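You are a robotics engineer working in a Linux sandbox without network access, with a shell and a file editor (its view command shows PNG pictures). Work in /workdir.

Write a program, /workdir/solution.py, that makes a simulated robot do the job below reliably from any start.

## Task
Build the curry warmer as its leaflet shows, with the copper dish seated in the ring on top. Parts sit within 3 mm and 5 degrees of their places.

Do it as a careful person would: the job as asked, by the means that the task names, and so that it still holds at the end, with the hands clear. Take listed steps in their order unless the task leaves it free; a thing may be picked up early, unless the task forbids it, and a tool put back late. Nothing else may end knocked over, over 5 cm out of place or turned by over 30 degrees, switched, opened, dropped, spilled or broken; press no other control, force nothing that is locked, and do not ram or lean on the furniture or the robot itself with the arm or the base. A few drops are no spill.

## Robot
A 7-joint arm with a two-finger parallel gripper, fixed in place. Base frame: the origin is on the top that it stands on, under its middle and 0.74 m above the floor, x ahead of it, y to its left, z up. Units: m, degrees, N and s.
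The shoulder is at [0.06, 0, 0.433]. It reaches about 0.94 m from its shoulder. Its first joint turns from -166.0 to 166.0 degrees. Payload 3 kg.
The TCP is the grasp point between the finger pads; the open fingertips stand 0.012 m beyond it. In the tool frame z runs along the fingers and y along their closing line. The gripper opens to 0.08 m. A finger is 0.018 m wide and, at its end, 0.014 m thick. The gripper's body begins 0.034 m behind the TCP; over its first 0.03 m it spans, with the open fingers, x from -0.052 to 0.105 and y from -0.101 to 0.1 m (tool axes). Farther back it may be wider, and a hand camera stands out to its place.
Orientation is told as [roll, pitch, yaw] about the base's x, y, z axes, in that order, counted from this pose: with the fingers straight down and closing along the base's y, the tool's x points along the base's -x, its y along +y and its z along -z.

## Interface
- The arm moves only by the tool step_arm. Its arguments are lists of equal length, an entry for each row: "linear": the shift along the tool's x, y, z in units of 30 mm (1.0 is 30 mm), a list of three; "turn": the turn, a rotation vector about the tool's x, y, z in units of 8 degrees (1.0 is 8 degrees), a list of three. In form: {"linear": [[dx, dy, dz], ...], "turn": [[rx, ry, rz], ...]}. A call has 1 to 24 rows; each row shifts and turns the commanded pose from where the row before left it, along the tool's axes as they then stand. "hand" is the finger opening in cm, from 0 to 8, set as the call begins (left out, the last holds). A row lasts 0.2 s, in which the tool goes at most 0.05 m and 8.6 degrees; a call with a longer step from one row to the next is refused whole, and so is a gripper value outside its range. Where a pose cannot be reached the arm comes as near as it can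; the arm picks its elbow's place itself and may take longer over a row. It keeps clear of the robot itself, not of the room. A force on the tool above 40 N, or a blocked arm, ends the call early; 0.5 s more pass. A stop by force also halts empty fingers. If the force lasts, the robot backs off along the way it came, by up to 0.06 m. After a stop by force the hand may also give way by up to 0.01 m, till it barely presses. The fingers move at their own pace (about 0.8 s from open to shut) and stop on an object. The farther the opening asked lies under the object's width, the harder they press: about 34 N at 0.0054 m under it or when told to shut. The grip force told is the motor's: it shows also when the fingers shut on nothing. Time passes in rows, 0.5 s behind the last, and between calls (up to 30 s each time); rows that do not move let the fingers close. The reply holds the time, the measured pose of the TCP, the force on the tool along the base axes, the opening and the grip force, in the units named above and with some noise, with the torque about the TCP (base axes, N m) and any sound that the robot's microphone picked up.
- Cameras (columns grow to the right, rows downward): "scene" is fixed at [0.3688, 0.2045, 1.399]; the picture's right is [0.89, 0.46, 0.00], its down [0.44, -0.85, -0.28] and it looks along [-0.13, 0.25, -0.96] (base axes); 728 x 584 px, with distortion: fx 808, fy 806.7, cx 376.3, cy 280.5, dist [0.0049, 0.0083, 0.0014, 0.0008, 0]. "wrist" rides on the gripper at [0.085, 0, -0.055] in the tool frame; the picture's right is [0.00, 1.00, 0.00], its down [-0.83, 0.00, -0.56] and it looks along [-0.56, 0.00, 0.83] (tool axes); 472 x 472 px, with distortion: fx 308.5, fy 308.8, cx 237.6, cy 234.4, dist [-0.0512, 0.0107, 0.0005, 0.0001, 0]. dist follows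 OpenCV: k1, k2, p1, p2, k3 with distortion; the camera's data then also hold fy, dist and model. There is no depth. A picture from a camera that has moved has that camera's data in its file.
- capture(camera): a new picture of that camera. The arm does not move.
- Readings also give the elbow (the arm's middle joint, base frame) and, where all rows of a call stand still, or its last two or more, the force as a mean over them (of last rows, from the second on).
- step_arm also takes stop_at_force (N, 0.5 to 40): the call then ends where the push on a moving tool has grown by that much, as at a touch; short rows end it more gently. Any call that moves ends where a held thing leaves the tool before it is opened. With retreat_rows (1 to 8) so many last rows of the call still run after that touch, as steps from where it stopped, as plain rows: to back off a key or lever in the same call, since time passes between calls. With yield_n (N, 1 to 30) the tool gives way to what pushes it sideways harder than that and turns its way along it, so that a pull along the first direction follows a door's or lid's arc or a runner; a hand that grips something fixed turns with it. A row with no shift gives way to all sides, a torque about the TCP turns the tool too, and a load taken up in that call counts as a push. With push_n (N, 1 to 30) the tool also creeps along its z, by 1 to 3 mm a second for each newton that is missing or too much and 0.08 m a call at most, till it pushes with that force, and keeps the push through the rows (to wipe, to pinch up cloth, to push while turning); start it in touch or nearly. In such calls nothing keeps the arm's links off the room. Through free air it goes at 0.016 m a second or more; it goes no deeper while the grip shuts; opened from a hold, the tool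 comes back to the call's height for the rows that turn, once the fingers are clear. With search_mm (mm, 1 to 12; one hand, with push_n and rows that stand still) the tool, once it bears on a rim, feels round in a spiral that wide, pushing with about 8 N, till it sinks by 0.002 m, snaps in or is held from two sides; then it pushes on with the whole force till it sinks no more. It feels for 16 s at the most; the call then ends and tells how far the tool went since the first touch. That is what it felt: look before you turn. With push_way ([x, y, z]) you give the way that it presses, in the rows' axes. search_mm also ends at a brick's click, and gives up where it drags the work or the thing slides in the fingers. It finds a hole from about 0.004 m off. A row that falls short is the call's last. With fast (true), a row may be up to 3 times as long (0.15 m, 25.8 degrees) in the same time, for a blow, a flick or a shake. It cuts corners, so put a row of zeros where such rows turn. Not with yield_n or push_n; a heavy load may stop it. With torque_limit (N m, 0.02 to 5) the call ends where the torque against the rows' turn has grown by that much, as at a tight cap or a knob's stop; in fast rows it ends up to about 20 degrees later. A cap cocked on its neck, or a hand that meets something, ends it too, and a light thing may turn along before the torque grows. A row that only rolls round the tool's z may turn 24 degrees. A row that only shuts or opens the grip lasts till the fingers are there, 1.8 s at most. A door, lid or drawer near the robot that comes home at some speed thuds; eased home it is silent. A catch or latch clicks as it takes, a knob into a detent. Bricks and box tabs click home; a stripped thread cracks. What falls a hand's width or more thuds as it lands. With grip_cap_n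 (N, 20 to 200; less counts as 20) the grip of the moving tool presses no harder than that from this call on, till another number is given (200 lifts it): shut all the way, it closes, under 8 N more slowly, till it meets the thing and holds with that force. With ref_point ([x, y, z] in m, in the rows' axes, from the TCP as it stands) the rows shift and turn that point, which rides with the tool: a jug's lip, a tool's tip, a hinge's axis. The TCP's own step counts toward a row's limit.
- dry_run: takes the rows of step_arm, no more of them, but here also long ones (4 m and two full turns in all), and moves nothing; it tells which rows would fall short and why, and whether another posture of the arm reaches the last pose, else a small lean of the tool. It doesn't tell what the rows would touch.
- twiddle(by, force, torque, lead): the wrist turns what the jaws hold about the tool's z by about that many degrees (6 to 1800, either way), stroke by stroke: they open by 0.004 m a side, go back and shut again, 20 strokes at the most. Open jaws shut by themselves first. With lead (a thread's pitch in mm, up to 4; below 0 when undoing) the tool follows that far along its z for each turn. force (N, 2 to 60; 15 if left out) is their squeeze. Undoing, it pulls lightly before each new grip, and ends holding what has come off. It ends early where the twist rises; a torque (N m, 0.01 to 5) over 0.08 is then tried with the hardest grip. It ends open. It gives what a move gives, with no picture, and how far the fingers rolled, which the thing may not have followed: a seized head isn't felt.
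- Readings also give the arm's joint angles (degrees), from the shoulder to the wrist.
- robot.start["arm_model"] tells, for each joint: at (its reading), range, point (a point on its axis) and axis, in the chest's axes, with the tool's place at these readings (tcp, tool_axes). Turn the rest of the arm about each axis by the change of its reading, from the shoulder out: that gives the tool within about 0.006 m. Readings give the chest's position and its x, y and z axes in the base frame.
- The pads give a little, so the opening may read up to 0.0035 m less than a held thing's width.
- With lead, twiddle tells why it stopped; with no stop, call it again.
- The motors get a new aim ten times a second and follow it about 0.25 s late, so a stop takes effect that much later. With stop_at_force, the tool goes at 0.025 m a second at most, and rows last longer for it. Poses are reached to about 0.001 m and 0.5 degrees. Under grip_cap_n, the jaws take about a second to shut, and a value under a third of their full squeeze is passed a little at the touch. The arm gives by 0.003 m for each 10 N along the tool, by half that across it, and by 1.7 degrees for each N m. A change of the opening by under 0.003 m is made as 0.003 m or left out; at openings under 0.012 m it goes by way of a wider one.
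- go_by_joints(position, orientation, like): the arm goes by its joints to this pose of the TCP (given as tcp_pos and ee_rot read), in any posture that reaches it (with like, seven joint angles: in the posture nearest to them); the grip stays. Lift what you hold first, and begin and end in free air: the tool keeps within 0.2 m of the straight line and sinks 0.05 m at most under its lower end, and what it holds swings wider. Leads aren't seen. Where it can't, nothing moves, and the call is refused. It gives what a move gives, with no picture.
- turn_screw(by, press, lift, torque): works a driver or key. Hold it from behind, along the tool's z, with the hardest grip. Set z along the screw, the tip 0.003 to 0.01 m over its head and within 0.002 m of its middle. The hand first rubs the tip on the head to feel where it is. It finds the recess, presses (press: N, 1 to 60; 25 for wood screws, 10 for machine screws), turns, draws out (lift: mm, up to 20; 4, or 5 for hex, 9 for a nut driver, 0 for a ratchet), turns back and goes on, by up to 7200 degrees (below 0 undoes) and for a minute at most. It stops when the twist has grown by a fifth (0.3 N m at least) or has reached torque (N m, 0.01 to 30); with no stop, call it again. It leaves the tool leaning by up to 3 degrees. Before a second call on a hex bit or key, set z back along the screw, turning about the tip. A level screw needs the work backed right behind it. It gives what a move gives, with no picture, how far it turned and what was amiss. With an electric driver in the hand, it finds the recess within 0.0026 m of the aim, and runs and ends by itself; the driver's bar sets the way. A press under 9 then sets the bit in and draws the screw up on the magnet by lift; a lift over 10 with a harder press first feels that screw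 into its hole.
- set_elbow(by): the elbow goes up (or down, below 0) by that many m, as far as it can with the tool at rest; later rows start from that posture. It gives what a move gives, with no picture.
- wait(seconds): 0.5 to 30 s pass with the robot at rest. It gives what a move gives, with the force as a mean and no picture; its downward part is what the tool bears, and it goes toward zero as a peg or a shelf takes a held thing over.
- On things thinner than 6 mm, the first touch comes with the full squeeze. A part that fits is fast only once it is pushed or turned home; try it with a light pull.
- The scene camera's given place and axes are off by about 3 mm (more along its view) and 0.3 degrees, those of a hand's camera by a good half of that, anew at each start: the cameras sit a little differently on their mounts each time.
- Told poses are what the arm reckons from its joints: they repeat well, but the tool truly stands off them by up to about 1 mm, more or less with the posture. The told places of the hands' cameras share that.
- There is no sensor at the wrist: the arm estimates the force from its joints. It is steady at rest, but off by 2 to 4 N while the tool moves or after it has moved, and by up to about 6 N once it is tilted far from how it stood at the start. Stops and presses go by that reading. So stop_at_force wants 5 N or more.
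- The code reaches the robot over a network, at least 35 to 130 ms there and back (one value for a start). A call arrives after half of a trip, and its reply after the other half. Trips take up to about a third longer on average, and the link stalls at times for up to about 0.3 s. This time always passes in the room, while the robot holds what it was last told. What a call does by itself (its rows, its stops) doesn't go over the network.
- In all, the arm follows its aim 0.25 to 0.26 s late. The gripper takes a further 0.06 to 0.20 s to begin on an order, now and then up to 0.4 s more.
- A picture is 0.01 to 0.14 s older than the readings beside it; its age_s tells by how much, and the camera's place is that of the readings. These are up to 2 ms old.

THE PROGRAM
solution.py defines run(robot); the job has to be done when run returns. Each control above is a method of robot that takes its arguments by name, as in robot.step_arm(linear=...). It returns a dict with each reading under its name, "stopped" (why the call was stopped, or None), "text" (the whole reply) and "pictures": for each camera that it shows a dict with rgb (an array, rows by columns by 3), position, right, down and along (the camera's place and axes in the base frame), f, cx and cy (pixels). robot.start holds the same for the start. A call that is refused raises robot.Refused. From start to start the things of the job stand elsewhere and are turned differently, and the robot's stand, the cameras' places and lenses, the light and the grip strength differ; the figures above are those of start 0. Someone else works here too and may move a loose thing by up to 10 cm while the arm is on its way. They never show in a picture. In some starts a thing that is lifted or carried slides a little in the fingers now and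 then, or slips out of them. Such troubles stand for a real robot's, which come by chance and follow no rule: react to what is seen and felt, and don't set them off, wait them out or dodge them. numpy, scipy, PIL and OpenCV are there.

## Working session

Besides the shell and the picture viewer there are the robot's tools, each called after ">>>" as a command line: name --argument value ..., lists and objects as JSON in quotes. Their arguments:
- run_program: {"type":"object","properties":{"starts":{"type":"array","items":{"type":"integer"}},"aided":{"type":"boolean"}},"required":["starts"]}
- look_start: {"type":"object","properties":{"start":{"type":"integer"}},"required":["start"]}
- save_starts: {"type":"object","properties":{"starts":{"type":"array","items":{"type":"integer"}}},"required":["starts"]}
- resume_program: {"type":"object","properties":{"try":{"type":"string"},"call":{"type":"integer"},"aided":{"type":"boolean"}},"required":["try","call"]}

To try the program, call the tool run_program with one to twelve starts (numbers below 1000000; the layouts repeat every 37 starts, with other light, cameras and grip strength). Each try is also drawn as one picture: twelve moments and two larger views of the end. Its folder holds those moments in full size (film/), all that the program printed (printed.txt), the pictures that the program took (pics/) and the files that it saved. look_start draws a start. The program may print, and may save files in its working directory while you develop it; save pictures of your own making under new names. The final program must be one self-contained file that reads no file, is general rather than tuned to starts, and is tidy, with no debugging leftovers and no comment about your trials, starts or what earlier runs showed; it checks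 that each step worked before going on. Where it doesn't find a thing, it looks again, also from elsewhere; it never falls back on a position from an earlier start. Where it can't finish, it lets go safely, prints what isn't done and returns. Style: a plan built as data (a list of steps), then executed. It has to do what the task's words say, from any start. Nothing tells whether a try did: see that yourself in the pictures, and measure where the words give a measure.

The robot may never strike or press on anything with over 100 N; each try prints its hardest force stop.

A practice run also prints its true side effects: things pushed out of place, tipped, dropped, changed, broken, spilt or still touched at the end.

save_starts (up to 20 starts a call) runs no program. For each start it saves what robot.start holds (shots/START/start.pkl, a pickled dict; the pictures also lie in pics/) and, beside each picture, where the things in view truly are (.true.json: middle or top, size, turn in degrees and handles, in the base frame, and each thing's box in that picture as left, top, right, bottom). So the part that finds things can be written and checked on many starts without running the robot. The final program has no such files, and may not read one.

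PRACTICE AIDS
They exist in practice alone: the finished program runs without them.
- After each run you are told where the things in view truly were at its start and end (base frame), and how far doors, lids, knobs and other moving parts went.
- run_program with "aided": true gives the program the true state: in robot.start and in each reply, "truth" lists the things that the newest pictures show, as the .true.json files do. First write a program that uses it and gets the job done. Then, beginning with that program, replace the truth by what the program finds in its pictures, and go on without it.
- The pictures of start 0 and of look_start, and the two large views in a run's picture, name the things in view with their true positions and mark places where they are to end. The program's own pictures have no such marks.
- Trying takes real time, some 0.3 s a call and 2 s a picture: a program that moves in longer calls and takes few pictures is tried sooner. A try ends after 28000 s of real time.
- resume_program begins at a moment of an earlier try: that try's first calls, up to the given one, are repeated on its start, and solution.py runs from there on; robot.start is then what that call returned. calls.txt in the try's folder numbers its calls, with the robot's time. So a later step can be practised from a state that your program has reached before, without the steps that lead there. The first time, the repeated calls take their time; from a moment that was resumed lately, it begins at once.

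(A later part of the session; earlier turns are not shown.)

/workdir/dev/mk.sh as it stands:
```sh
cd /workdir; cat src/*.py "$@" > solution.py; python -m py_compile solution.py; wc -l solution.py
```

>>> run_program --starts '[100,101,102,103,104,105,106,107,108,109,110,111]'

```text
start 100: the program ran to its end; ended at 611 s after 455 calls; force stops 0; side effects: none; picture: runs/021_start100/film.png
truly, at the start (base frame, m): warmer base middle [0.378, 0.206, 0.009], turned 86.0 degrees; brass post middle [0.118, 0.231, 0.047], turned 3.0 degrees; brass post middle [0.162, 0.234, 0.047], turned 3.0 degrees; brass post middle [0.206, 0.236, 0.047], turned 3.0 degrees; brass post middle [0.25, 0.238, 0.047], turned 3.0 degrees; red tealight middle [0.299, 0.077, 0.008], turned 180.0 degrees; top ring middle [0.187, 0.391, 0.018], turned -1.0 degrees; copper curry dish middle [0.637, 0.181, 0.032], turned -148.0 degrees; post holder middle [0.184, 0.235, 0.009], turned 3.0 degrees; curry warmer leaflet middle [0.381, 0.618, 0.133], turned 0.0 degrees; ring rest middle [0.187, 0.391, 0.007], turned -1.0 degrees
truly, at the end (base frame, m): warmer base middle [0.378, 0.206, 0.009], turned 86.0 degrees; brass post middle [0.42, 0.158, 0.047], turned 0.0 degrees; top ring middle [0.379, 0.206, 0.08], turned -5.0 degrees; copper curry dish middle [0.378, 0.206, 0.11], turned -95.0 degrees
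post 4: a pose was out of reach
The curry warmer is built.

start 101: the program ran to its end; ended at 585 s after 413 calls; force stops 0; side effects: none; picture: runs/021_start101/film.png
truly, at the start (base frame, m): warmer base middle [0.451, 0.33, 0.009], turned -14.0 degrees; brass post middle [0.186, 0.098, 0.047], turned 32.0 degrees; brass post middle [0.224, 0.121, 0.047], turned 32.0 degrees; brass post middle [0.261, 0.144, 0.047], turned 32.0 degrees; brass post middle [0.299, 0.167, 0.047], turned 32.0 degrees; red tealight middle [0.363, 0.196, 0.008], turned 80.0 degrees; red tealight middle [0.471, 0.138, 0.008], turned -168.0 degrees; top ring middle [0.26, 0.352, 0.018], turned -3.0 degrees; copper curry dish middle [0.692, 0.241, 0.032], turned -74.0 degrees; post holder middle [0.243, 0.132, 0.009], turned 32.0 degrees; ring rest middle [0.26, 0.352, 0.007], turned -3.0 degrees; curry warmer leaflet middle [0.45, 0.629, 0.133], turned 0.0 degrees
truly, at the end (base frame, m): warmer base middle [0.451, 0.33, 0.009], turned -14.0 degrees; brass post middle [0.484, 0.275, 0.047], turned -19.0 degrees; brass post middle [0.396, 0.297, 0.047], turned -4.0 degrees; top ring middle [0.451, 0.33, 0.08], turned -14.0 degrees; copper curry dish middle [0.451, 0.329, 0.11], turned -14.0 degrees; post holder middle [0.242, 0.133, 0.009], turned 32.0 degrees; ring rest middle [0.258, 0.353, 0.007], turned -4.0 degrees
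The curry warmer is built.

start 102: the program ran to its end; ended at 576 s after 437 calls; force stops 0; side effects: none; picture: runs/021_start102/film.png
truly, at the start (base frame, m): warmer base middle [0.612, -0.085, 0.009], turned -44.0 degrees; brass post middle [0.298, -0.123, 0.047], turned -61.0 degrees; brass post middle [0.32, -0.161, 0.047], turned -61.0 degrees; brass post middle [0.341, -0.2, 0.047], turned -61.0 degrees; brass post middle [0.363, -0.238, 0.047], turned -61.0 degrees; red tealight middle [0.362, -0.03, 0.008], turned -141.0 degrees; red tealight middle [0.487, -0.256, 0.008], turned 90.0 degrees; top ring middle [0.513, 0.089, 0.018], turned -45.0 degrees; copper curry dish middle [0.718, -0.305, 0.032], turned 170.0 degrees; ring rest middle [0.513, 0.089, 0.007], turned -45.0 degrees; post holder middle [0.33, -0.181, 0.009], turned -61.0 degrees; curry warmer leaflet middle [0.799, 0.078, 0.133], turned -43.0 degrees; bridge bar middle [0.244, 0.237, 0.018], turned -45.0 degrees; red crank middle [0.285, 0.273, 0.025], turned -45.0 degrees; mill parts rest middle [0.283, 0.276, 0.007], turned -45.0 degrees; mill drawer middle [0.176, 0.121, 0.018], turned -45.0 degrees
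truly, at the end (base frame, m): warmer base middle [0.612, -0.085, 0.009], turned -44.0 degrees; brass post middle [0.548, -0.087, 0.047], turned -40.0 degrees; brass post middle [0.614, -0.149, 0.047], turned -85.0 degrees; top ring middle [0.612, -0.084, 0.08], turned -43.0 degrees; copper curry dish middle [0.612, -0.085, 0.11], turned 137.0 degrees; post holder middle [0.329, -0.182, 0.009], turned -61.0 degrees
tealight 1: the part is no longer where it was seen
The curry warmer is built.

start 103: the program ran to its end; ended at 591 s after 411 calls; force stops 0; side effects: none; picture: runs/021_start103/film.png
truly, at the start (base frame, m): warmer base middle [0.465, -0.209, 0.009], turned 127.0 degrees; brass post middle [0.283, 0.006, 0.047], turned -43.0 degrees; brass post middle [0.315, -0.024, 0.047], turned -43.0 degrees; brass post middle [0.347, -0.054, 0.047], turned -43.0 degrees; brass post middle [0.379, -0.084, 0.047], turned -43.0 degrees; red tealight middle [0.403, 0.05, 0.008], turned -23.0 degrees; red tealight middle [0.321, 0.119, 0.008], turned 168.0 degrees; top ring middle [0.568, 0.01, 0.018], turned -57.0 degrees; copper curry dish middle [0.766, -0.226, 0.032], turned -45.0 degrees; post holder middle [0.331, -0.039, 0.009], turned -43.0 degrees
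truly, at the end (base frame, m): warmer base middle [0.465, -0.209, 0.009], turned 127.0 degrees; brass post middle [0.402, -0.201, 0.047], turned -65.0 degrees; top ring middle [0.466, -0.209, 0.08], turned -52.0 degrees; copper curry dish middle [0.465, -0.21, 0.11], turned -52.0 degrees; post holder middle [0.33, -0.042, 0.009], turned -44.0 degrees
The curry warmer is built.

start 104: the program ran to its end; ended at 555 s after 413 calls; force stops 0; side effects: none; picture: runs/021_start104/film.png
truly, at the start (base frame, m): warmer base middle [0.583, -0.123, 0.009], turned -48.0 degrees; brass post middle [0.249, -0.028, 0.047], turned -27.0 degrees; brass post middle [0.288, -0.048, 0.047], turned -27.0 degrees; brass post middle [0.327, -0.068, 0.047], turned -27.0 degrees; brass post middle [0.366, -0.088, 0.047], turned -27.0 degrees; red tealight middle [0.414, -0.224, 0.008], turned 7.0 degrees; red tealight middle [0.392, 0.026, 0.008], turned 58.0 degrees; copper curry dish middle [0.773, -0.276, 0.032], turned -148.0 degrees; post holder middle [0.308, -0.058, 0.009], turned -27.0 degrees; curry warmer leaflet middle [0.844, 0.042, 0.133], turned -45.0 degrees
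truly, at the end (base frame, m): warmer base middle [0.583, -0.123, 0.009], turned -48.0 degrees; brass post middle [0.519, -0.12, 0.047], turned -30.0 degrees; brass post middle [0.58, -0.187, 0.047], turned -28.0 degrees; top ring middle [0.583, -0.123, 0.08], turned -48.0 degrees; copper curry dish middle [0.583, -0.125, 0.11], turned 135.0 degrees; post holder middle [0.308, -0.054, 0.009], turned -26.0 degrees
The curry warmer is built.

start 105: the program ran to its end; ended at 562 s after 404 calls; force stops 0; side effects: none; picture: runs/021_start105/film.png
truly, at the start (base frame, m): warmer base middle [0.196, 0.611, 0.009], turned -40.0 degrees; brass post middle [0.1, 0.324, 0.047], turned 17.0 degrees; brass post middle [0.143, 0.337, 0.047], turned 17.0 degrees; brass post middle [0.185, 0.35, 0.047], turned 17.0 degrees; brass post middle [0.227, 0.363, 0.047], turned 17.0 degrees; red tealight middle [-0.044, 0.393, 0.008], turned 69.0 degrees; red tealight middle [0.293, 0.527, 0.008], turned 60.0 degrees; top ring middle [-0.006, 0.555, 0.018], turned 44.0 degrees; copper curry dish middle [0.356, 0.757, 0.032], turned 135.0 degrees; post holder middle [0.164, 0.344, 0.009], turned 17.0 degrees
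truly, at the end (base frame, m): warmer base middle [0.196, 0.611, 0.009], turned -40.0 degrees; brass post middle [0.132, 0.605, 0.047], turned 15.0 degrees; brass post middle [0.202, 0.547, 0.047], turned 2.0 degrees; brass post middle [0.259, 0.617, 0.047], turned 68.0 degrees; top ring middle [0.195, 0.611, 0.08], turned 51.0 degrees; copper curry dish middle [0.196, 0.611, 0.11], turned 141.0 degrees; post holder middle [0.161, 0.344, 0.009], turned 17.0 degrees
The curry warmer is built.

start 106: the program ran to its end; ended at 554 s after 425 calls; force stops 0; side effects: none; picture: runs/021_start106/film.png
truly, at the start (base frame, m): warmer base middle [0.095, -0.528, 0.009], turned -96.0 degrees; brass post middle [0.118, -0.248, 0.047], turned -109.0 degrees; brass post middle [0.103, -0.29, 0.047], turned -109.0 degrees; brass post middle [0.089, -0.332, 0.047], turned -109.0 degrees; brass post middle [0.075, -0.373, 0.047], turned -109.0 degrees; red tealight middle [0.359, -0.487, 0.008], turned 96.0 degrees; red tealight middle [0.414, -0.57, 0.008], turned 62.0 degrees; top ring middle [0.267, -0.301, 0.018], turned -74.0 degrees; copper curry dish middle [0.214, -0.74, 0.032], turned -4.0 degrees; post holder middle [0.096, -0.311, 0.009], turned -109.0 degrees
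truly, at the end (base frame, m): warmer base middle [0.095, -0.528, 0.009], turned -96.0 degrees; brass post middle [0.054, -0.478, 0.047], turned -115.0 degrees; top ring middle [0.095, -0.529, 0.08], turned -96.0 degrees; copper curry dish middle [0.094, -0.528, 0.11], turned -96.0 degrees; post holder middle [0.096, -0.31, 0.009], turned -110.0 degrees
copper dish: the part is no longer where it was seen
The curry warmer is built.

start 107: the program ran to its end; ended at 593 s after 433 calls; force stops 0; side effects: none; picture: runs/021_start107/film.png
truly, at the start (base frame, m): warmer base middle [0.37, 0.555, 0.009], turned -72.0 degrees; brass post middle [0.003, 0.415, 0.047], turned 41.0 degrees; brass post middle [0.036, 0.444, 0.047], turned 41.0 degrees; brass post middle [0.069, 0.473, 0.047], turned 41.0 degrees; brass post middle [0.102, 0.502, 0.047], turned 41.0 degrees; red tealight middle [0.119, 0.351, 0.008], turned 25.0 degrees; red tealight middle [0.231, 0.443, 0.008], turned 131.0 degrees; top ring middle [-0.055, 0.531, 0.018], turned 43.0 degrees; copper curry dish middle [0.236, 0.781, 0.032], turned -54.0 degrees; ring rest middle [-0.055, 0.531, 0.007], turned 43.0 degrees; post holder middle [0.052, 0.458, 0.009], turned 41.0 degrees; curry warmer leaflet middle [-0.046, 0.837, 0.133], turned 46.0 degrees; red crank middle [-0.238, 0.321, 0.025], turned 45.0 degrees; mill parts rest middle [-0.24, 0.318, 0.007], turned 45.0 degrees; bridge bar middle [-0.201, 0.279, 0.018], turned 45.0 degrees; nylon washer middle [-0.304, 0.339, 0.016], turned 45.0 degrees
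truly, at the end (base frame, m): warmer base middle [0.37, 0.555, 0.009], turned -72.0 degrees; brass post middle [0.341, 0.498, 0.047], turned 38.0 degrees; top ring middle [0.369, 0.555, 0.08], turned 18.0 degrees; copper curry dish middle [0.37, 0.555, 0.11], turned -73.0 degrees
top ring: the part has left the fingers
The curry warmer is built.

start 108: the program ran to its end; ended at 631 s after 468 calls; force stops 0; side effects: none; picture: runs/021_start108/film.png
truly, at the start (base frame, m): warmer base middle [0.27, -0.503, 0.009], turned 89.0 degrees; brass post middle [0.109, -0.219, 0.047], turned -66.0 degrees; brass post middle [0.126, -0.259, 0.047], turned -66.0 degrees; brass post middle [0.144, -0.299, 0.047], turned -66.0 degrees; brass post middle [0.162, -0.34, 0.047], turned -66.0 degrees; red tealight middle [0.133, -0.485, 0.008], turned -105.0 degrees; red tealight middle [0.474, -0.476, 0.008], turned -21.0 degrees; top ring middle [0.4, -0.239, 0.018], turned -71.0 degrees; copper curry dish middle [0.233, -0.731, 0.032], turned 146.0 degrees; post holder middle [0.135, -0.279, 0.009], turned -66.0 degrees
truly, at the end (base frame, m): warmer base middle [0.27, -0.503, 0.009], turned 89.0 degrees; brass post middle [0.224, -0.457, 0.047], turned -46.0 degrees; top ring middle [0.27, -0.503, 0.08], turned -90.0 degrees; copper curry dish middle [0.269, -0.502, 0.11], turned 89.0 degrees; post holder middle [0.135, -0.279, 0.009], turned -66.0 degrees
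tealight 1: the part has left the fingers
post 4: the part has left the fingers
top ring: the part has left the fingers
The curry warmer is built.

start 109: the program ran to its end; ended at 534 s after 404 calls; force stops 0; side effects: none; picture: runs/021_start109/film.png
truly, at the start (base frame, m): warmer base middle [0.226, 0.466, 0.009], turned -24.0 degrees; brass post middle [0.028, 0.294, 0.047], turned 10.0 degrees; brass post middle [0.072, 0.301, 0.047], turned 10.0 degrees; brass post middle [0.115, 0.309, 0.047], turned 10.0 degrees; brass post middle [0.158, 0.316, 0.047], turned 10.0 degrees; red tealight middle [0.067, 0.642, 0.008], turned -42.0 degrees; red tealight middle [0.049, 0.565, 0.008], turned 69.0 degrees; top ring middle [-0.032, 0.416, 0.018], turned 41.0 degrees; copper curry dish middle [0.326, 0.725, 0.032], turned 175.0 degrees; post holder middle [0.093, 0.305, 0.009], turned 10.0 degrees; ring rest middle [-0.032, 0.416, 0.007], turned 41.0 degrees; curry warmer leaflet middle [-0.039, 0.768, 0.133], turned 43.0 degrees
truly, at the end (base frame, m): warmer base middle [0.226, 0.466, 0.009], turned -24.0 degrees; brass post middle [0.249, 0.406, 0.047], turned -22.0 degrees; top ring middle [0.226, 0.466, 0.08], turned -24.0 degrees; copper curry dish middle [0.225, 0.466, 0.11], turned 155.0 degrees; post holder middle [0.093, 0.306, 0.009], turned 10.0 degrees
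The curry warmer is built.

start 110: the program ran to its end; ended at 610 s after 420 calls; force stops 0; side effects: none; picture: runs/021_start110/film.png
truly, at the start (base frame, m): warmer base middle [0.262, 0.207, 0.009], turned -88.0 degrees; brass post middle [0.164, 0.481, 0.047], turned -66.0 degrees; brass post middle [0.182, 0.441, 0.047], turned -66.0 degrees; brass post middle [0.199, 0.401, 0.047], turned -66.0 degrees; brass post middle [0.217, 0.361, 0.047], turned -66.0 degrees; red tealight middle [0.403, 0.171, 0.008], turned -32.0 degrees; red tealight middle [0.423, 0.529, 0.008], turned -78.0 degrees; top ring middle [0.388, 0.402, 0.018], turned -90.0 degrees; copper curry dish middle [0.401, -0.012, 0.032], turned 75.0 degrees; curry warmer leaflet middle [0.623, 0.181, 0.133], turned -89.0 degrees
truly, at the end (base frame, m): warmer base middle [0.262, 0.207, 0.009], turned -88.0 degrees; brass post middle [0.218, 0.16, 0.047], turned -104.0 degrees; brass post middle [0.216, 0.251, 0.047], turned -98.0 degrees; top ring middle [0.261, 0.207, 0.08], turned -179.0 degrees; copper curry dish middle [0.26, 0.207, 0.11], turned 92.0 degrees; ring rest middle [0.387, 0.402, 0.007], turned -90.0 degrees
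The curry warmer is built.

start 111: the program ran to its end; ended at 564 s after 435 calls; force stops 0; side effects: none; picture: runs/021_start111/film.png
truly, at the start (base frame, m): warmer base middle [0.149, 0.618, 0.009], turned -140.0 degrees; brass post middle [0.19, 0.273, 0.047], turned 17.0 degrees; brass post middle [0.232, 0.286, 0.047], turned 17.0 degrees; brass post middle [0.274, 0.299, 0.047], turned 17.0 degrees; brass post middle [0.316, 0.312, 0.047], turned 17.0 degrees; red tealight middle [0.091, 0.319, 0.008], turned 134.0 degrees; red tealight middle [0.233, 0.519, 0.008], turned -69.0 degrees; top ring middle [-0.012, 0.518, 0.018], turned 44.0 degrees; copper curry dish middle [0.436, 0.597, 0.032], turned -46.0 degrees; ring rest middle [-0.012, 0.518, 0.007], turned 44.0 degrees; bridge bar middle [-0.166, 0.244, 0.018], turned 45.0 degrees; red crank middle [-0.203, 0.285, 0.025], turned 45.0 degrees; mill parts rest middle [-0.205, 0.283, 0.007], turned 45.0 degrees; mill drawer middle [-0.051, 0.176, 0.018], turned 45.0 degrees; nylon washer middle [-0.269, 0.304, 0.016], turned 45.0 degrees; curry warmer leaflet middle [-0.064, 0.739, 0.133], turned 44.0 degrees
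truly, at the end (base frame, m): warmer base middle [0.149, 0.618, 0.009], turned -140.0 degrees; brass post middle [0.144, 0.554, 0.047], turned 70.0 degrees; brass post middle [0.213, 0.613, 0.047], turned 78.0 degrees; top ring middle [0.149, 0.618, 0.08], turned 40.0 degrees; copper curry dish middle [0.15, 0.619, 0.11], turned 40.0 degrees; post holder middle [0.253, 0.292, 0.009], turned 17.0 degrees
post 1: the part has left the fingers
The curry warmer is built.
```

```bash
cd /workdir && cp solution.py /workdir/dev/solution_021.py && ls runs/021_start100 runs/021_start100/film && ls runs/021_start100/pics | wc -l && ls runs/021_start100/pics | tail -8 && sed -n 1,5p runs/021_start100/calls.txt | cut -c1-300
```

```text
runs/021_start100:
calls.txt
film
film.png
pics
printed.txt
solution.py

runs/021_start100/film:
00_0s.png
01_21s.png
02_67s.png
03_100s.png
04_136s.png
05_187s.png
06_231s.png
07_304s.png
08_395s.png
09_474s.png
10_539s.png
11_611s.png
170
475_wrist.json
475_wrist.png
478_wrist.json
478_wrist.png
490_wrist.json
490_wrist.png
493_wrist.json
493_wrist.png
1 1.1 s wait
2 1.1 s capture
3 1.9 s step_arm
4 3.0 s wait
5 4.8 s go_by_joints
```

View /workdir/runs/021_start100/film.png

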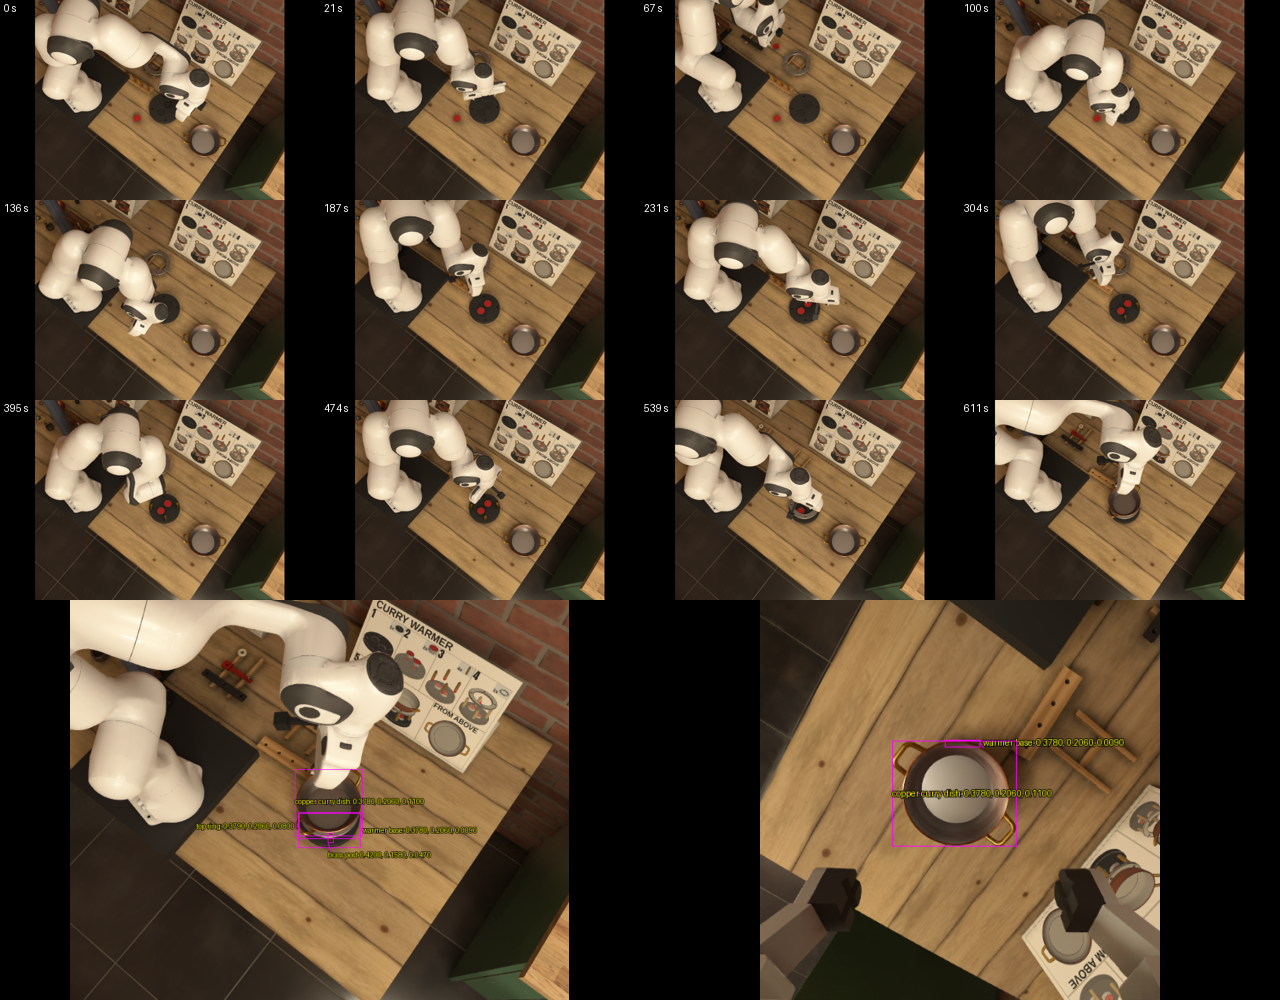

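```bash
cd /workdir && sh dev/mk.sh dev/hooks.py
```

```text
1595 solution.py
```

>>> run_program --starts '[100,1001,1002,1003,1004,1005,1006,1007,1008,1009,1010,1011]' --aided true

```text
start 100: the program ran to its end; ended at 589 s after 437 calls; force stops 0; side effects: none; picture: runs/022_start100/film.png
truly, at the start (base frame, m): warmer base middle [0.378, 0.206, 0.009], turned 86.0 degrees; brass post middle [0.118, 0.231, 0.047], turned 3.0 degrees; brass post middle [0.162, 0.234, 0.047], turned 3.0 degrees; brass post middle [0.206, 0.236, 0.047], turned 3.0 degrees; brass post middle [0.25, 0.238, 0.047], turned 3.0 degrees; red tealight middle [0.299, 0.077, 0.008], turned 180.0 degrees; top ring middle [0.187, 0.391, 0.018], turned -1.0 degrees; copper curry dish middle [0.637, 0.181, 0.032], turned -148.0 degrees; post holder middle [0.184, 0.235, 0.009], turned 3.0 degrees; curry warmer leaflet middle [0.381, 0.618, 0.133], turned 0.0 degrees; ring rest middle [0.187, 0.391, 0.007], turned -1.0 degrees
truly, at the end (base frame, m): warmer base middle [0.378, 0.206, 0.009], turned 86.0 degrees; brass post middle [0.42, 0.157, 0.047], turned 2.0 degrees; top ring middle [0.378, 0.206, 0.08], turned -5.0 degrees; copper curry dish middle [0.378, 0.206, 0.11], turned -95.0 degrees
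The curry warmer is built.

start 1001: the program ran to its end; ended at 561 s after 426 calls; force stops 0; side effects: none; picture: runs/022_start1001/film.png
truly, at the start (base frame, m): warmer base middle [0.174, -0.45, 0.009], turned 82.0 degrees; brass post middle [0.026, -0.206, 0.047], turned -89.0 degrees; brass post middle [0.027, -0.25, 0.047], turned -89.0 degrees; brass post middle [0.028, -0.294, 0.047], turned -89.0 degrees; brass post middle [0.028, -0.338, 0.047], turned -89.0 degrees; red tealight middle [0.093, -0.206, 0.008], turned -102.0 degrees; red tealight middle [0.31, -0.457, 0.008], turned -164.0 degrees; top ring middle [0.358, -0.268, 0.018], turned -88.0 degrees; copper curry dish middle [0.182, -0.675, 0.032], turned 158.0 degrees; ring rest middle [0.358, -0.268, 0.007], turned -88.0 degrees; curry warmer leaflet middle [0.565, -0.449, 0.133], turned -91.0 degrees; red crank middle [0.345, 0.041, 0.025], turned -90.0 degrees; mill parts rest middle [0.345, 0.045, 0.007], turned -90.0 degrees; bridge bar middle [0.29, 0.045, 0.018], turned -90.0 degrees; nylon washer middle [0.405, 0.075, 0.016], turned -90.0 degrees
truly, at the end (base frame, m): warmer base middle [0.174, -0.45, 0.009], turned 82.0 degrees; brass post middle [0.135, -0.399, 0.047], turned -45.0 degrees; brass post middle [0.123, -0.488, 0.047], turned -50.0 degrees; top ring middle [0.174, -0.45, 0.08], turned -97.0 degrees; copper curry dish middle [0.175, -0.449, 0.11], turned -98.0 degrees; post holder middle [0.022, -0.271, 0.009], turned -89.0 degrees
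The curry warmer is built.

start 1002: the program ran to its end; ended at 558 s after 424 calls; force stops 0; side effects: none; picture: runs/022_start1002/film.png
truly, at the start (base frame, m): warmer base middle [0.466, 0.386, 0.009], turned -64.0 degrees; brass post middle [0.275, 0.219, 0.047], turned 7.0 degrees; brass post middle [0.319, 0.225, 0.047], turned 7.0 degrees; brass post middle [0.363, 0.23, 0.047], turned 7.0 degrees; brass post middle [0.406, 0.235, 0.047], turned 7.0 degrees; red tealight middle [0.333, 0.089, 0.008], turned 42.0 degrees; top ring middle [0.238, 0.379, 0.018], turned 4.0 degrees; copper curry dish middle [0.683, 0.292, 0.032], turned 89.0 degrees; post holder middle [0.341, 0.227, 0.009], turned 7.0 degrees; ring rest middle [0.238, 0.379, 0.007], turned 4.0 degrees
truly, at the end (base frame, m): warmer base middle [0.466, 0.386, 0.009], turned -64.0 degrees; brass post middle [0.405, 0.406, 0.047], turned 10.0 degrees; brass post middle [0.446, 0.325, 0.047], turned 31.0 degrees; brass post middle [0.526, 0.365, 0.047], turned -28.0 degrees; red tealight middle [0.478, 0.362, 0.021], turned 80.0 degrees; top ring middle [0.466, 0.386, 0.08], turned -63.0 degrees; copper curry dish middle [0.466, 0.386, 0.11], turned 117.0 degrees; post holder middle [0.341, 0.227, 0.009], turned 7.0 degrees
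tealight 2: the part is no longer where it was seen
The curry warmer is built.

start 1003: the program ran to its end; ended at 542 s after 412 calls; force stops 0; side effects: none; picture: runs/022_start1003/film.png
truly, at the start (base frame, m): warmer base middle [0.202, 0.513, 0.009], turned 14.0 degrees; brass post middle [0.033, 0.265, 0.047], turned 42.0 degrees; brass post middle [0.066, 0.294, 0.047], turned 42.0 degrees; brass post middle [0.099, 0.323, 0.047], turned 42.0 degrees; brass post middle [0.132, 0.353, 0.047], turned 42.0 degrees; red tealight middle [-0.026, 0.364, 0.008], turned 164.0 degrees; red tealight middle [-0.008, 0.573, 0.008], turned -174.0 degrees; top ring middle [-0.117, 0.462, 0.018], turned 49.0 degrees; copper curry dish middle [0.327, 0.752, 0.032], turned -33.0 degrees; ring rest middle [-0.117, 0.462, 0.007], turned 49.0 degrees; curry warmer leaflet middle [-0.105, 0.775, 0.133], turned 47.0 degrees; red crank middle [-0.273, 0.285, 0.025], turned 45.0 degrees; bridge bar middle [-0.237, 0.244, 0.018], turned 45.0 degrees; mill parts rest middle [-0.276, 0.283, 0.007], turned 45.0 degrees; nylon washer middle [-0.339, 0.304, 0.016], turned 45.0 degrees; post holder middle [0.082, 0.309, 0.009], turned 42.0 degrees
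truly, at the end (base frame, m): warmer base middle [0.202, 0.513, 0.009], turned 14.0 degrees; brass post middle [0.257, 0.48, 0.047], turned 19.0 degrees; brass post middle [0.169, 0.458, 0.047], turned 24.0 degrees; top ring middle [0.201, 0.513, 0.08], turned 14.0 degrees; copper curry dish middle [0.202, 0.513, 0.11], turned 15.0 degrees; post holder middle [0.082, 0.309, 0.009], turned 42.0 degrees
The curry warmer is built.

start 1004: the program ran to its end; ended at 584 s after 427 calls; force stops 0; side effects: none; picture: runs/022_start1004/film.png
truly, at the start (base frame, m): warmer base middle [0.405, 0.455, 0.009], turned 137.0 degrees; brass post middle [0.208, 0.247, 0.047], turned 73.0 degrees; brass post middle [0.221, 0.289, 0.047], turned 73.0 degrees; brass post middle [0.234, 0.331, 0.047], turned 73.0 degrees; brass post middle [0.247, 0.373, 0.047], turned 73.0 degrees; red tealight middle [0.115, 0.691, 0.008], turned 126.0 degrees; red tealight middle [0.169, 0.495, 0.008], turned 63.0 degrees; top ring middle [-0.037, 0.45, 0.018], turned 18.0 degrees; copper curry dish middle [0.306, 0.744, 0.032], turned -43.0 degrees; ring rest middle [-0.037, 0.45, 0.007], turned 18.0 degrees; post holder middle [0.228, 0.31, 0.009], turned 73.0 degrees; curry warmer leaflet middle [-0.013, 0.786, 0.133], turned 45.0 degrees
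truly, at the end (base frame, m): warmer base middle [0.405, 0.455, 0.009], turned 137.0 degrees; brass post middle [0.341, 0.452, 0.047], turned 97.0 degrees; brass post middle [0.408, 0.391, 0.047], turned 92.0 degrees; top ring middle [0.406, 0.455, 0.08], turned -43.0 degrees; copper curry dish middle [0.404, 0.455, 0.11], turned -42.0 degrees; post holder middle [0.229, 0.309, 0.009], turned 72.0 degrees
copper dish: the part is no longer where it was seen
The curry warmer is built.

start 1005: the program ran to its end; ended at 556 s after 400 calls; force stops 0; side effects: none; picture: runs/022_start1005/film.png
truly, at the start (base frame, m): warmer base middle [0.195, 0.513, 0.009], turned 45.0 degrees; brass post middle [0.132, 0.283, 0.047], turned 46.0 degrees; brass post middle [0.163, 0.315, 0.047], turned 46.0 degrees; brass post middle [0.193, 0.346, 0.047], turned 46.0 degrees; brass post middle [0.224, 0.378, 0.047], turned 46.0 degrees; red tealight middle [0.07, 0.557, 0.008], turned 40.0 degrees; red tealight middle [0.117, 0.644, 0.008], turned 175.0 degrees; top ring middle [-0.025, 0.465, 0.018], turned 47.0 degrees; copper curry dish middle [0.286, 0.713, 0.032], turned 153.0 degrees; post holder middle [0.178, 0.331, 0.009], turned 46.0 degrees; ring rest middle [-0.025, 0.465, 0.007], turned 47.0 degrees
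truly, at the end (base frame, m): warmer base middle [0.195, 0.513, 0.009], turned 45.0 degrees; brass post middle [0.195, 0.449, 0.047], turned 20.0 degrees; brass post middle [0.259, 0.513, 0.047], turned 8.0 degrees; brass post middle [0.195, 0.576, 0.047], turned 46.0 degrees; red tealight middle [0.213, 0.532, 0.021], turned 45.0 degrees; top ring middle [0.195, 0.513, 0.08], turned 45.0 degrees; copper curry dish middle [0.196, 0.514, 0.11], turned 45.0 degrees; post holder middle [0.18, 0.329, 0.009], turned 46.0 degrees
The curry warmer is built.

start 1006: the program ran to its end; ended at 554 s after 417 calls; force stops 0; side effects: none; picture: runs/022_start1006/film.png
truly, at the start (base frame, m): warmer base middle [0.305, 0.431, 0.009], turned 114.0 degrees; brass post middle [0.055, 0.266, 0.047], turned 24.0 degrees; brass post middle [0.096, 0.284, 0.047], turned 24.0 degrees; brass post middle [0.136, 0.302, 0.047], turned 24.0 degrees; brass post middle [0.176, 0.319, 0.047], turned 24.0 degrees; red tealight middle [-0.098, 0.288, 0.008], turned 134.0 degrees; red tealight middle [0.209, 0.552, 0.008], turned 114.0 degrees; top ring middle [-0.005, 0.469, 0.018], turned 68.0 degrees; copper curry dish middle [0.242, 0.703, 0.032], turned 131.0 degrees; ring rest middle [-0.005, 0.469, 0.007], turned 68.0 degrees; post holder middle [0.116, 0.293, 0.009], turned 24.0 degrees; mill drawer middle [-0.121, 0.176, 0.018], turned 45.0 degrees; mill parts rest middle [-0.276, 0.283, 0.007], turned 45.0 degrees; curry warmer leaflet middle [-0.135, 0.758, 0.133], turned 45.0 degrees
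truly, at the end (base frame, m): warmer base middle [0.305, 0.431, 0.009], turned 114.0 degrees; brass post middle [0.282, 0.371, 0.047], turned 15.0 degrees; top ring middle [0.305, 0.432, 0.08], turned 25.0 degrees; copper curry dish middle [0.305, 0.431, 0.11], turned 113.0 degrees; post holder middle [0.119, 0.292, 0.009], turned 24.0 degrees
The curry warmer is built.

start 1007: the program ran to its end; ended at 574 s after 448 calls; force stops 0; side effects: none; picture: runs/022_start1007/film.png
truly, at the start (base frame, m): warmer base middle [0.132, 0.561, 0.009], turned 46.0 degrees; brass post middle [-0.04, 0.349, 0.047], turned 22.0 degrees; brass post middle [0.0, 0.366, 0.047], turned 22.0 degrees; brass post middle [0.041, 0.382, 0.047], turned 22.0 degrees; brass post middle [0.082, 0.398, 0.047], turned 22.0 degrees; red tealight middle [0.004, 0.62, 0.008], turned -168.0 degrees; red tealight middle [0.208, 0.285, 0.008], turned 146.0 degrees; top ring middle [-0.075, 0.507, 0.018], turned 47.0 degrees; copper curry dish middle [0.288, 0.729, 0.032], turned 169.0 degrees; ring rest middle [-0.075, 0.507, 0.007], turned 47.0 degrees; post holder middle [0.021, 0.374, 0.009], turned 22.0 degrees; curry warmer leaflet middle [-0.09, 0.8, 0.133], turned 46.0 degrees
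truly, at the end (base frame, m): warmer base middle [0.132, 0.561, 0.009], turned 46.0 degrees; brass post middle [0.133, 0.497, 0.047], turned -3.0 degrees; brass post middle [0.195, 0.563, 0.047], turned 9.0 degrees; top ring middle [0.132, 0.562, 0.08], turned 47.0 degrees; copper curry dish middle [0.131, 0.561, 0.11], turned -133.0 degrees; post holder middle [0.023, 0.372, 0.009], turned 21.0 degrees
The curry warmer is built.

start 1008: the program ran to its end; ended at 528 s after 400 calls; force stops 0; side effects: none; picture: runs/022_start1008/film.png
truly, at the start (base frame, m): warmer base middle [0.117, 0.579, 0.009], turned 39.0 degrees; brass post middle [0.001, 0.321, 0.047], turned 39.0 degrees; brass post middle [0.035, 0.349, 0.047], turned 39.0 degrees; brass post middle [0.069, 0.376, 0.047], turned 39.0 degrees; brass post middle [0.104, 0.403, 0.047], turned 39.0 degrees; red tealight middle [0.007, 0.656, 0.008], turned -37.0 degrees; red tealight middle [0.278, 0.513, 0.008], turned -21.0 degrees; top ring middle [-0.058, 0.463, 0.018], turned 53.0 degrees; copper curry dish middle [0.342, 0.723, 0.032], turned -23.0 degrees; post holder middle [0.052, 0.362, 0.009], turned 39.0 degrees
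truly, at the end (base frame, m): warmer base middle [0.117, 0.579, 0.009], turned 39.0 degrees; brass post middle [0.181, 0.572, 0.047], turned -12.0 degrees; brass post middle [0.11, 0.515, 0.047], turned 7.0 degrees; top ring middle [0.117, 0.579, 0.08], turned 39.0 degrees; copper curry dish middle [0.117, 0.578, 0.11], turned 39.0 degrees; post holder middle [0.052, 0.363, 0.009], turned 39.0 degrees
The curry warmer is built.

start 1009: the program ran to its end; ended at 548 s after 414 calls; force stops 0; side effects: none; picture: runs/022_start1009/film.png
truly, at the start (base frame, m): warmer base middle [0.671, 0.122, 0.009], turned 132.0 degrees; brass post middle [0.418, 0.288, 0.047], turned -3.0 degrees; brass post middle [0.462, 0.287, 0.047], turned -3.0 degrees; brass post middle [0.506, 0.285, 0.047], turned -3.0 degrees; brass post middle [0.55, 0.283, 0.047], turned -3.0 degrees; red tealight middle [0.331, 0.175, 0.008], turned -159.0 degrees; red tealight middle [0.65, 0.386, 0.008], turned 123.0 degrees; top ring middle [0.352, 0.43, 0.018], turned -6.0 degrees; copper curry dish middle [0.801, 0.395, 0.032], turned 97.0 degrees; post holder middle [0.484, 0.286, 0.009], turned -3.0 degrees; ring rest middle [0.352, 0.43, 0.007], turned -6.0 degrees
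truly, at the end (base frame, m): warmer base middle [0.671, 0.122, 0.009], turned 132.0 degrees; brass post middle [0.667, 0.058, 0.047], turned -64.0 degrees; brass post middle [0.607, 0.126, 0.047], turned -39.0 degrees; top ring middle [0.67, 0.123, 0.08], turned -48.0 degrees; copper curry dish middle [0.671, 0.124, 0.11], turned 131.0 degrees
The curry warmer is built.

start 1010: the program ran to its end; ended at 579 s after 418 calls; force stops 0; side effects: none; picture: runs/022_start1010/film.png
truly, at the start (base frame, m): warmer base middle [0.137, 0.549, 0.009], turned 52.0 degrees; brass post middle [0.121, 0.24, 0.047], turned 69.0 degrees; brass post middle [0.136, 0.281, 0.047], turned 69.0 degrees; brass post middle [0.152, 0.322, 0.047], turned 69.0 degrees; brass post middle [0.168, 0.363, 0.047], turned 69.0 degrees; red tealight middle [-0.122, 0.286, 0.008], turned -34.0 degrees; red tealight middle [0.261, 0.426, 0.008], turned 85.0 degrees; top ring middle [-0.122, 0.452, 0.018], turned 48.0 degrees; copper curry dish middle [0.206, 0.786, 0.032], turned 43.0 degrees; ring rest middle [-0.122, 0.452, 0.007], turned 48.0 degrees; bridge bar middle [-0.237, 0.244, 0.018], turned 45.0 degrees; post holder middle [0.144, 0.301, 0.009], turned 69.0 degrees; mill drawer middle [-0.121, 0.176, 0.018], turned 45.0 degrees; mill parts rest middle [-0.276, 0.283, 0.007], turned 45.0 degrees
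truly, at the end (base frame, m): warmer base middle [0.137, 0.549, 0.009], turned 52.0 degrees; brass post middle [0.145, 0.485, 0.047], turned 73.0 degrees; top ring middle [0.137, 0.549, 0.08], turned 52.0 degrees; copper curry dish middle [0.137, 0.549, 0.11], turned 52.0 degrees; post holder middle [0.144, 0.301, 0.009], turned 69.0 degrees
The curry warmer is built.

start 1011: the program ran to its end; ended at 524 s after 406 calls; force stops 0; side effects: none; picture: runs/022_start1011/film.png
truly, at the start (base frame, m): warmer base middle [0.184, 0.512, 0.009], turned 40.0 degrees; brass post middle [0.182, 0.31, 0.047], turned 12.0 degrees; brass post middle [0.225, 0.319, 0.047], turned 12.0 degrees; brass post middle [0.268, 0.327, 0.047], turned 12.0 degrees; brass post middle [0.311, 0.336, 0.047], turned 12.0 degrees; red tealight middle [0.116, 0.397, 0.008], turned 43.0 degrees; red tealight middle [0.026, 0.588, 0.008], turned 141.0 degrees; top ring middle [-0.071, 0.434, 0.018], turned 34.0 degrees; copper curry dish middle [0.37, 0.667, 0.032], turned -41.0 degrees; post holder middle [0.247, 0.323, 0.009], turned 12.0 degrees; ring rest middle [-0.071, 0.434, 0.007], turned 34.0 degrees
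truly, at the end (base frame, m): warmer base middle [0.184, 0.512, 0.009], turned 40.0 degrees; brass post middle [0.179, 0.449, 0.047], turned 43.0 degrees; brass post middle [0.248, 0.506, 0.047], turned 1.0 degrees; top ring middle [0.184, 0.512, 0.08], turned 40.0 degrees; copper curry dish middle [0.184, 0.513, 0.11], turned -140.0 degrees; post holder middle [0.244, 0.324, 0.009], turned 11.0 degrees
The curry warmer is built.
```

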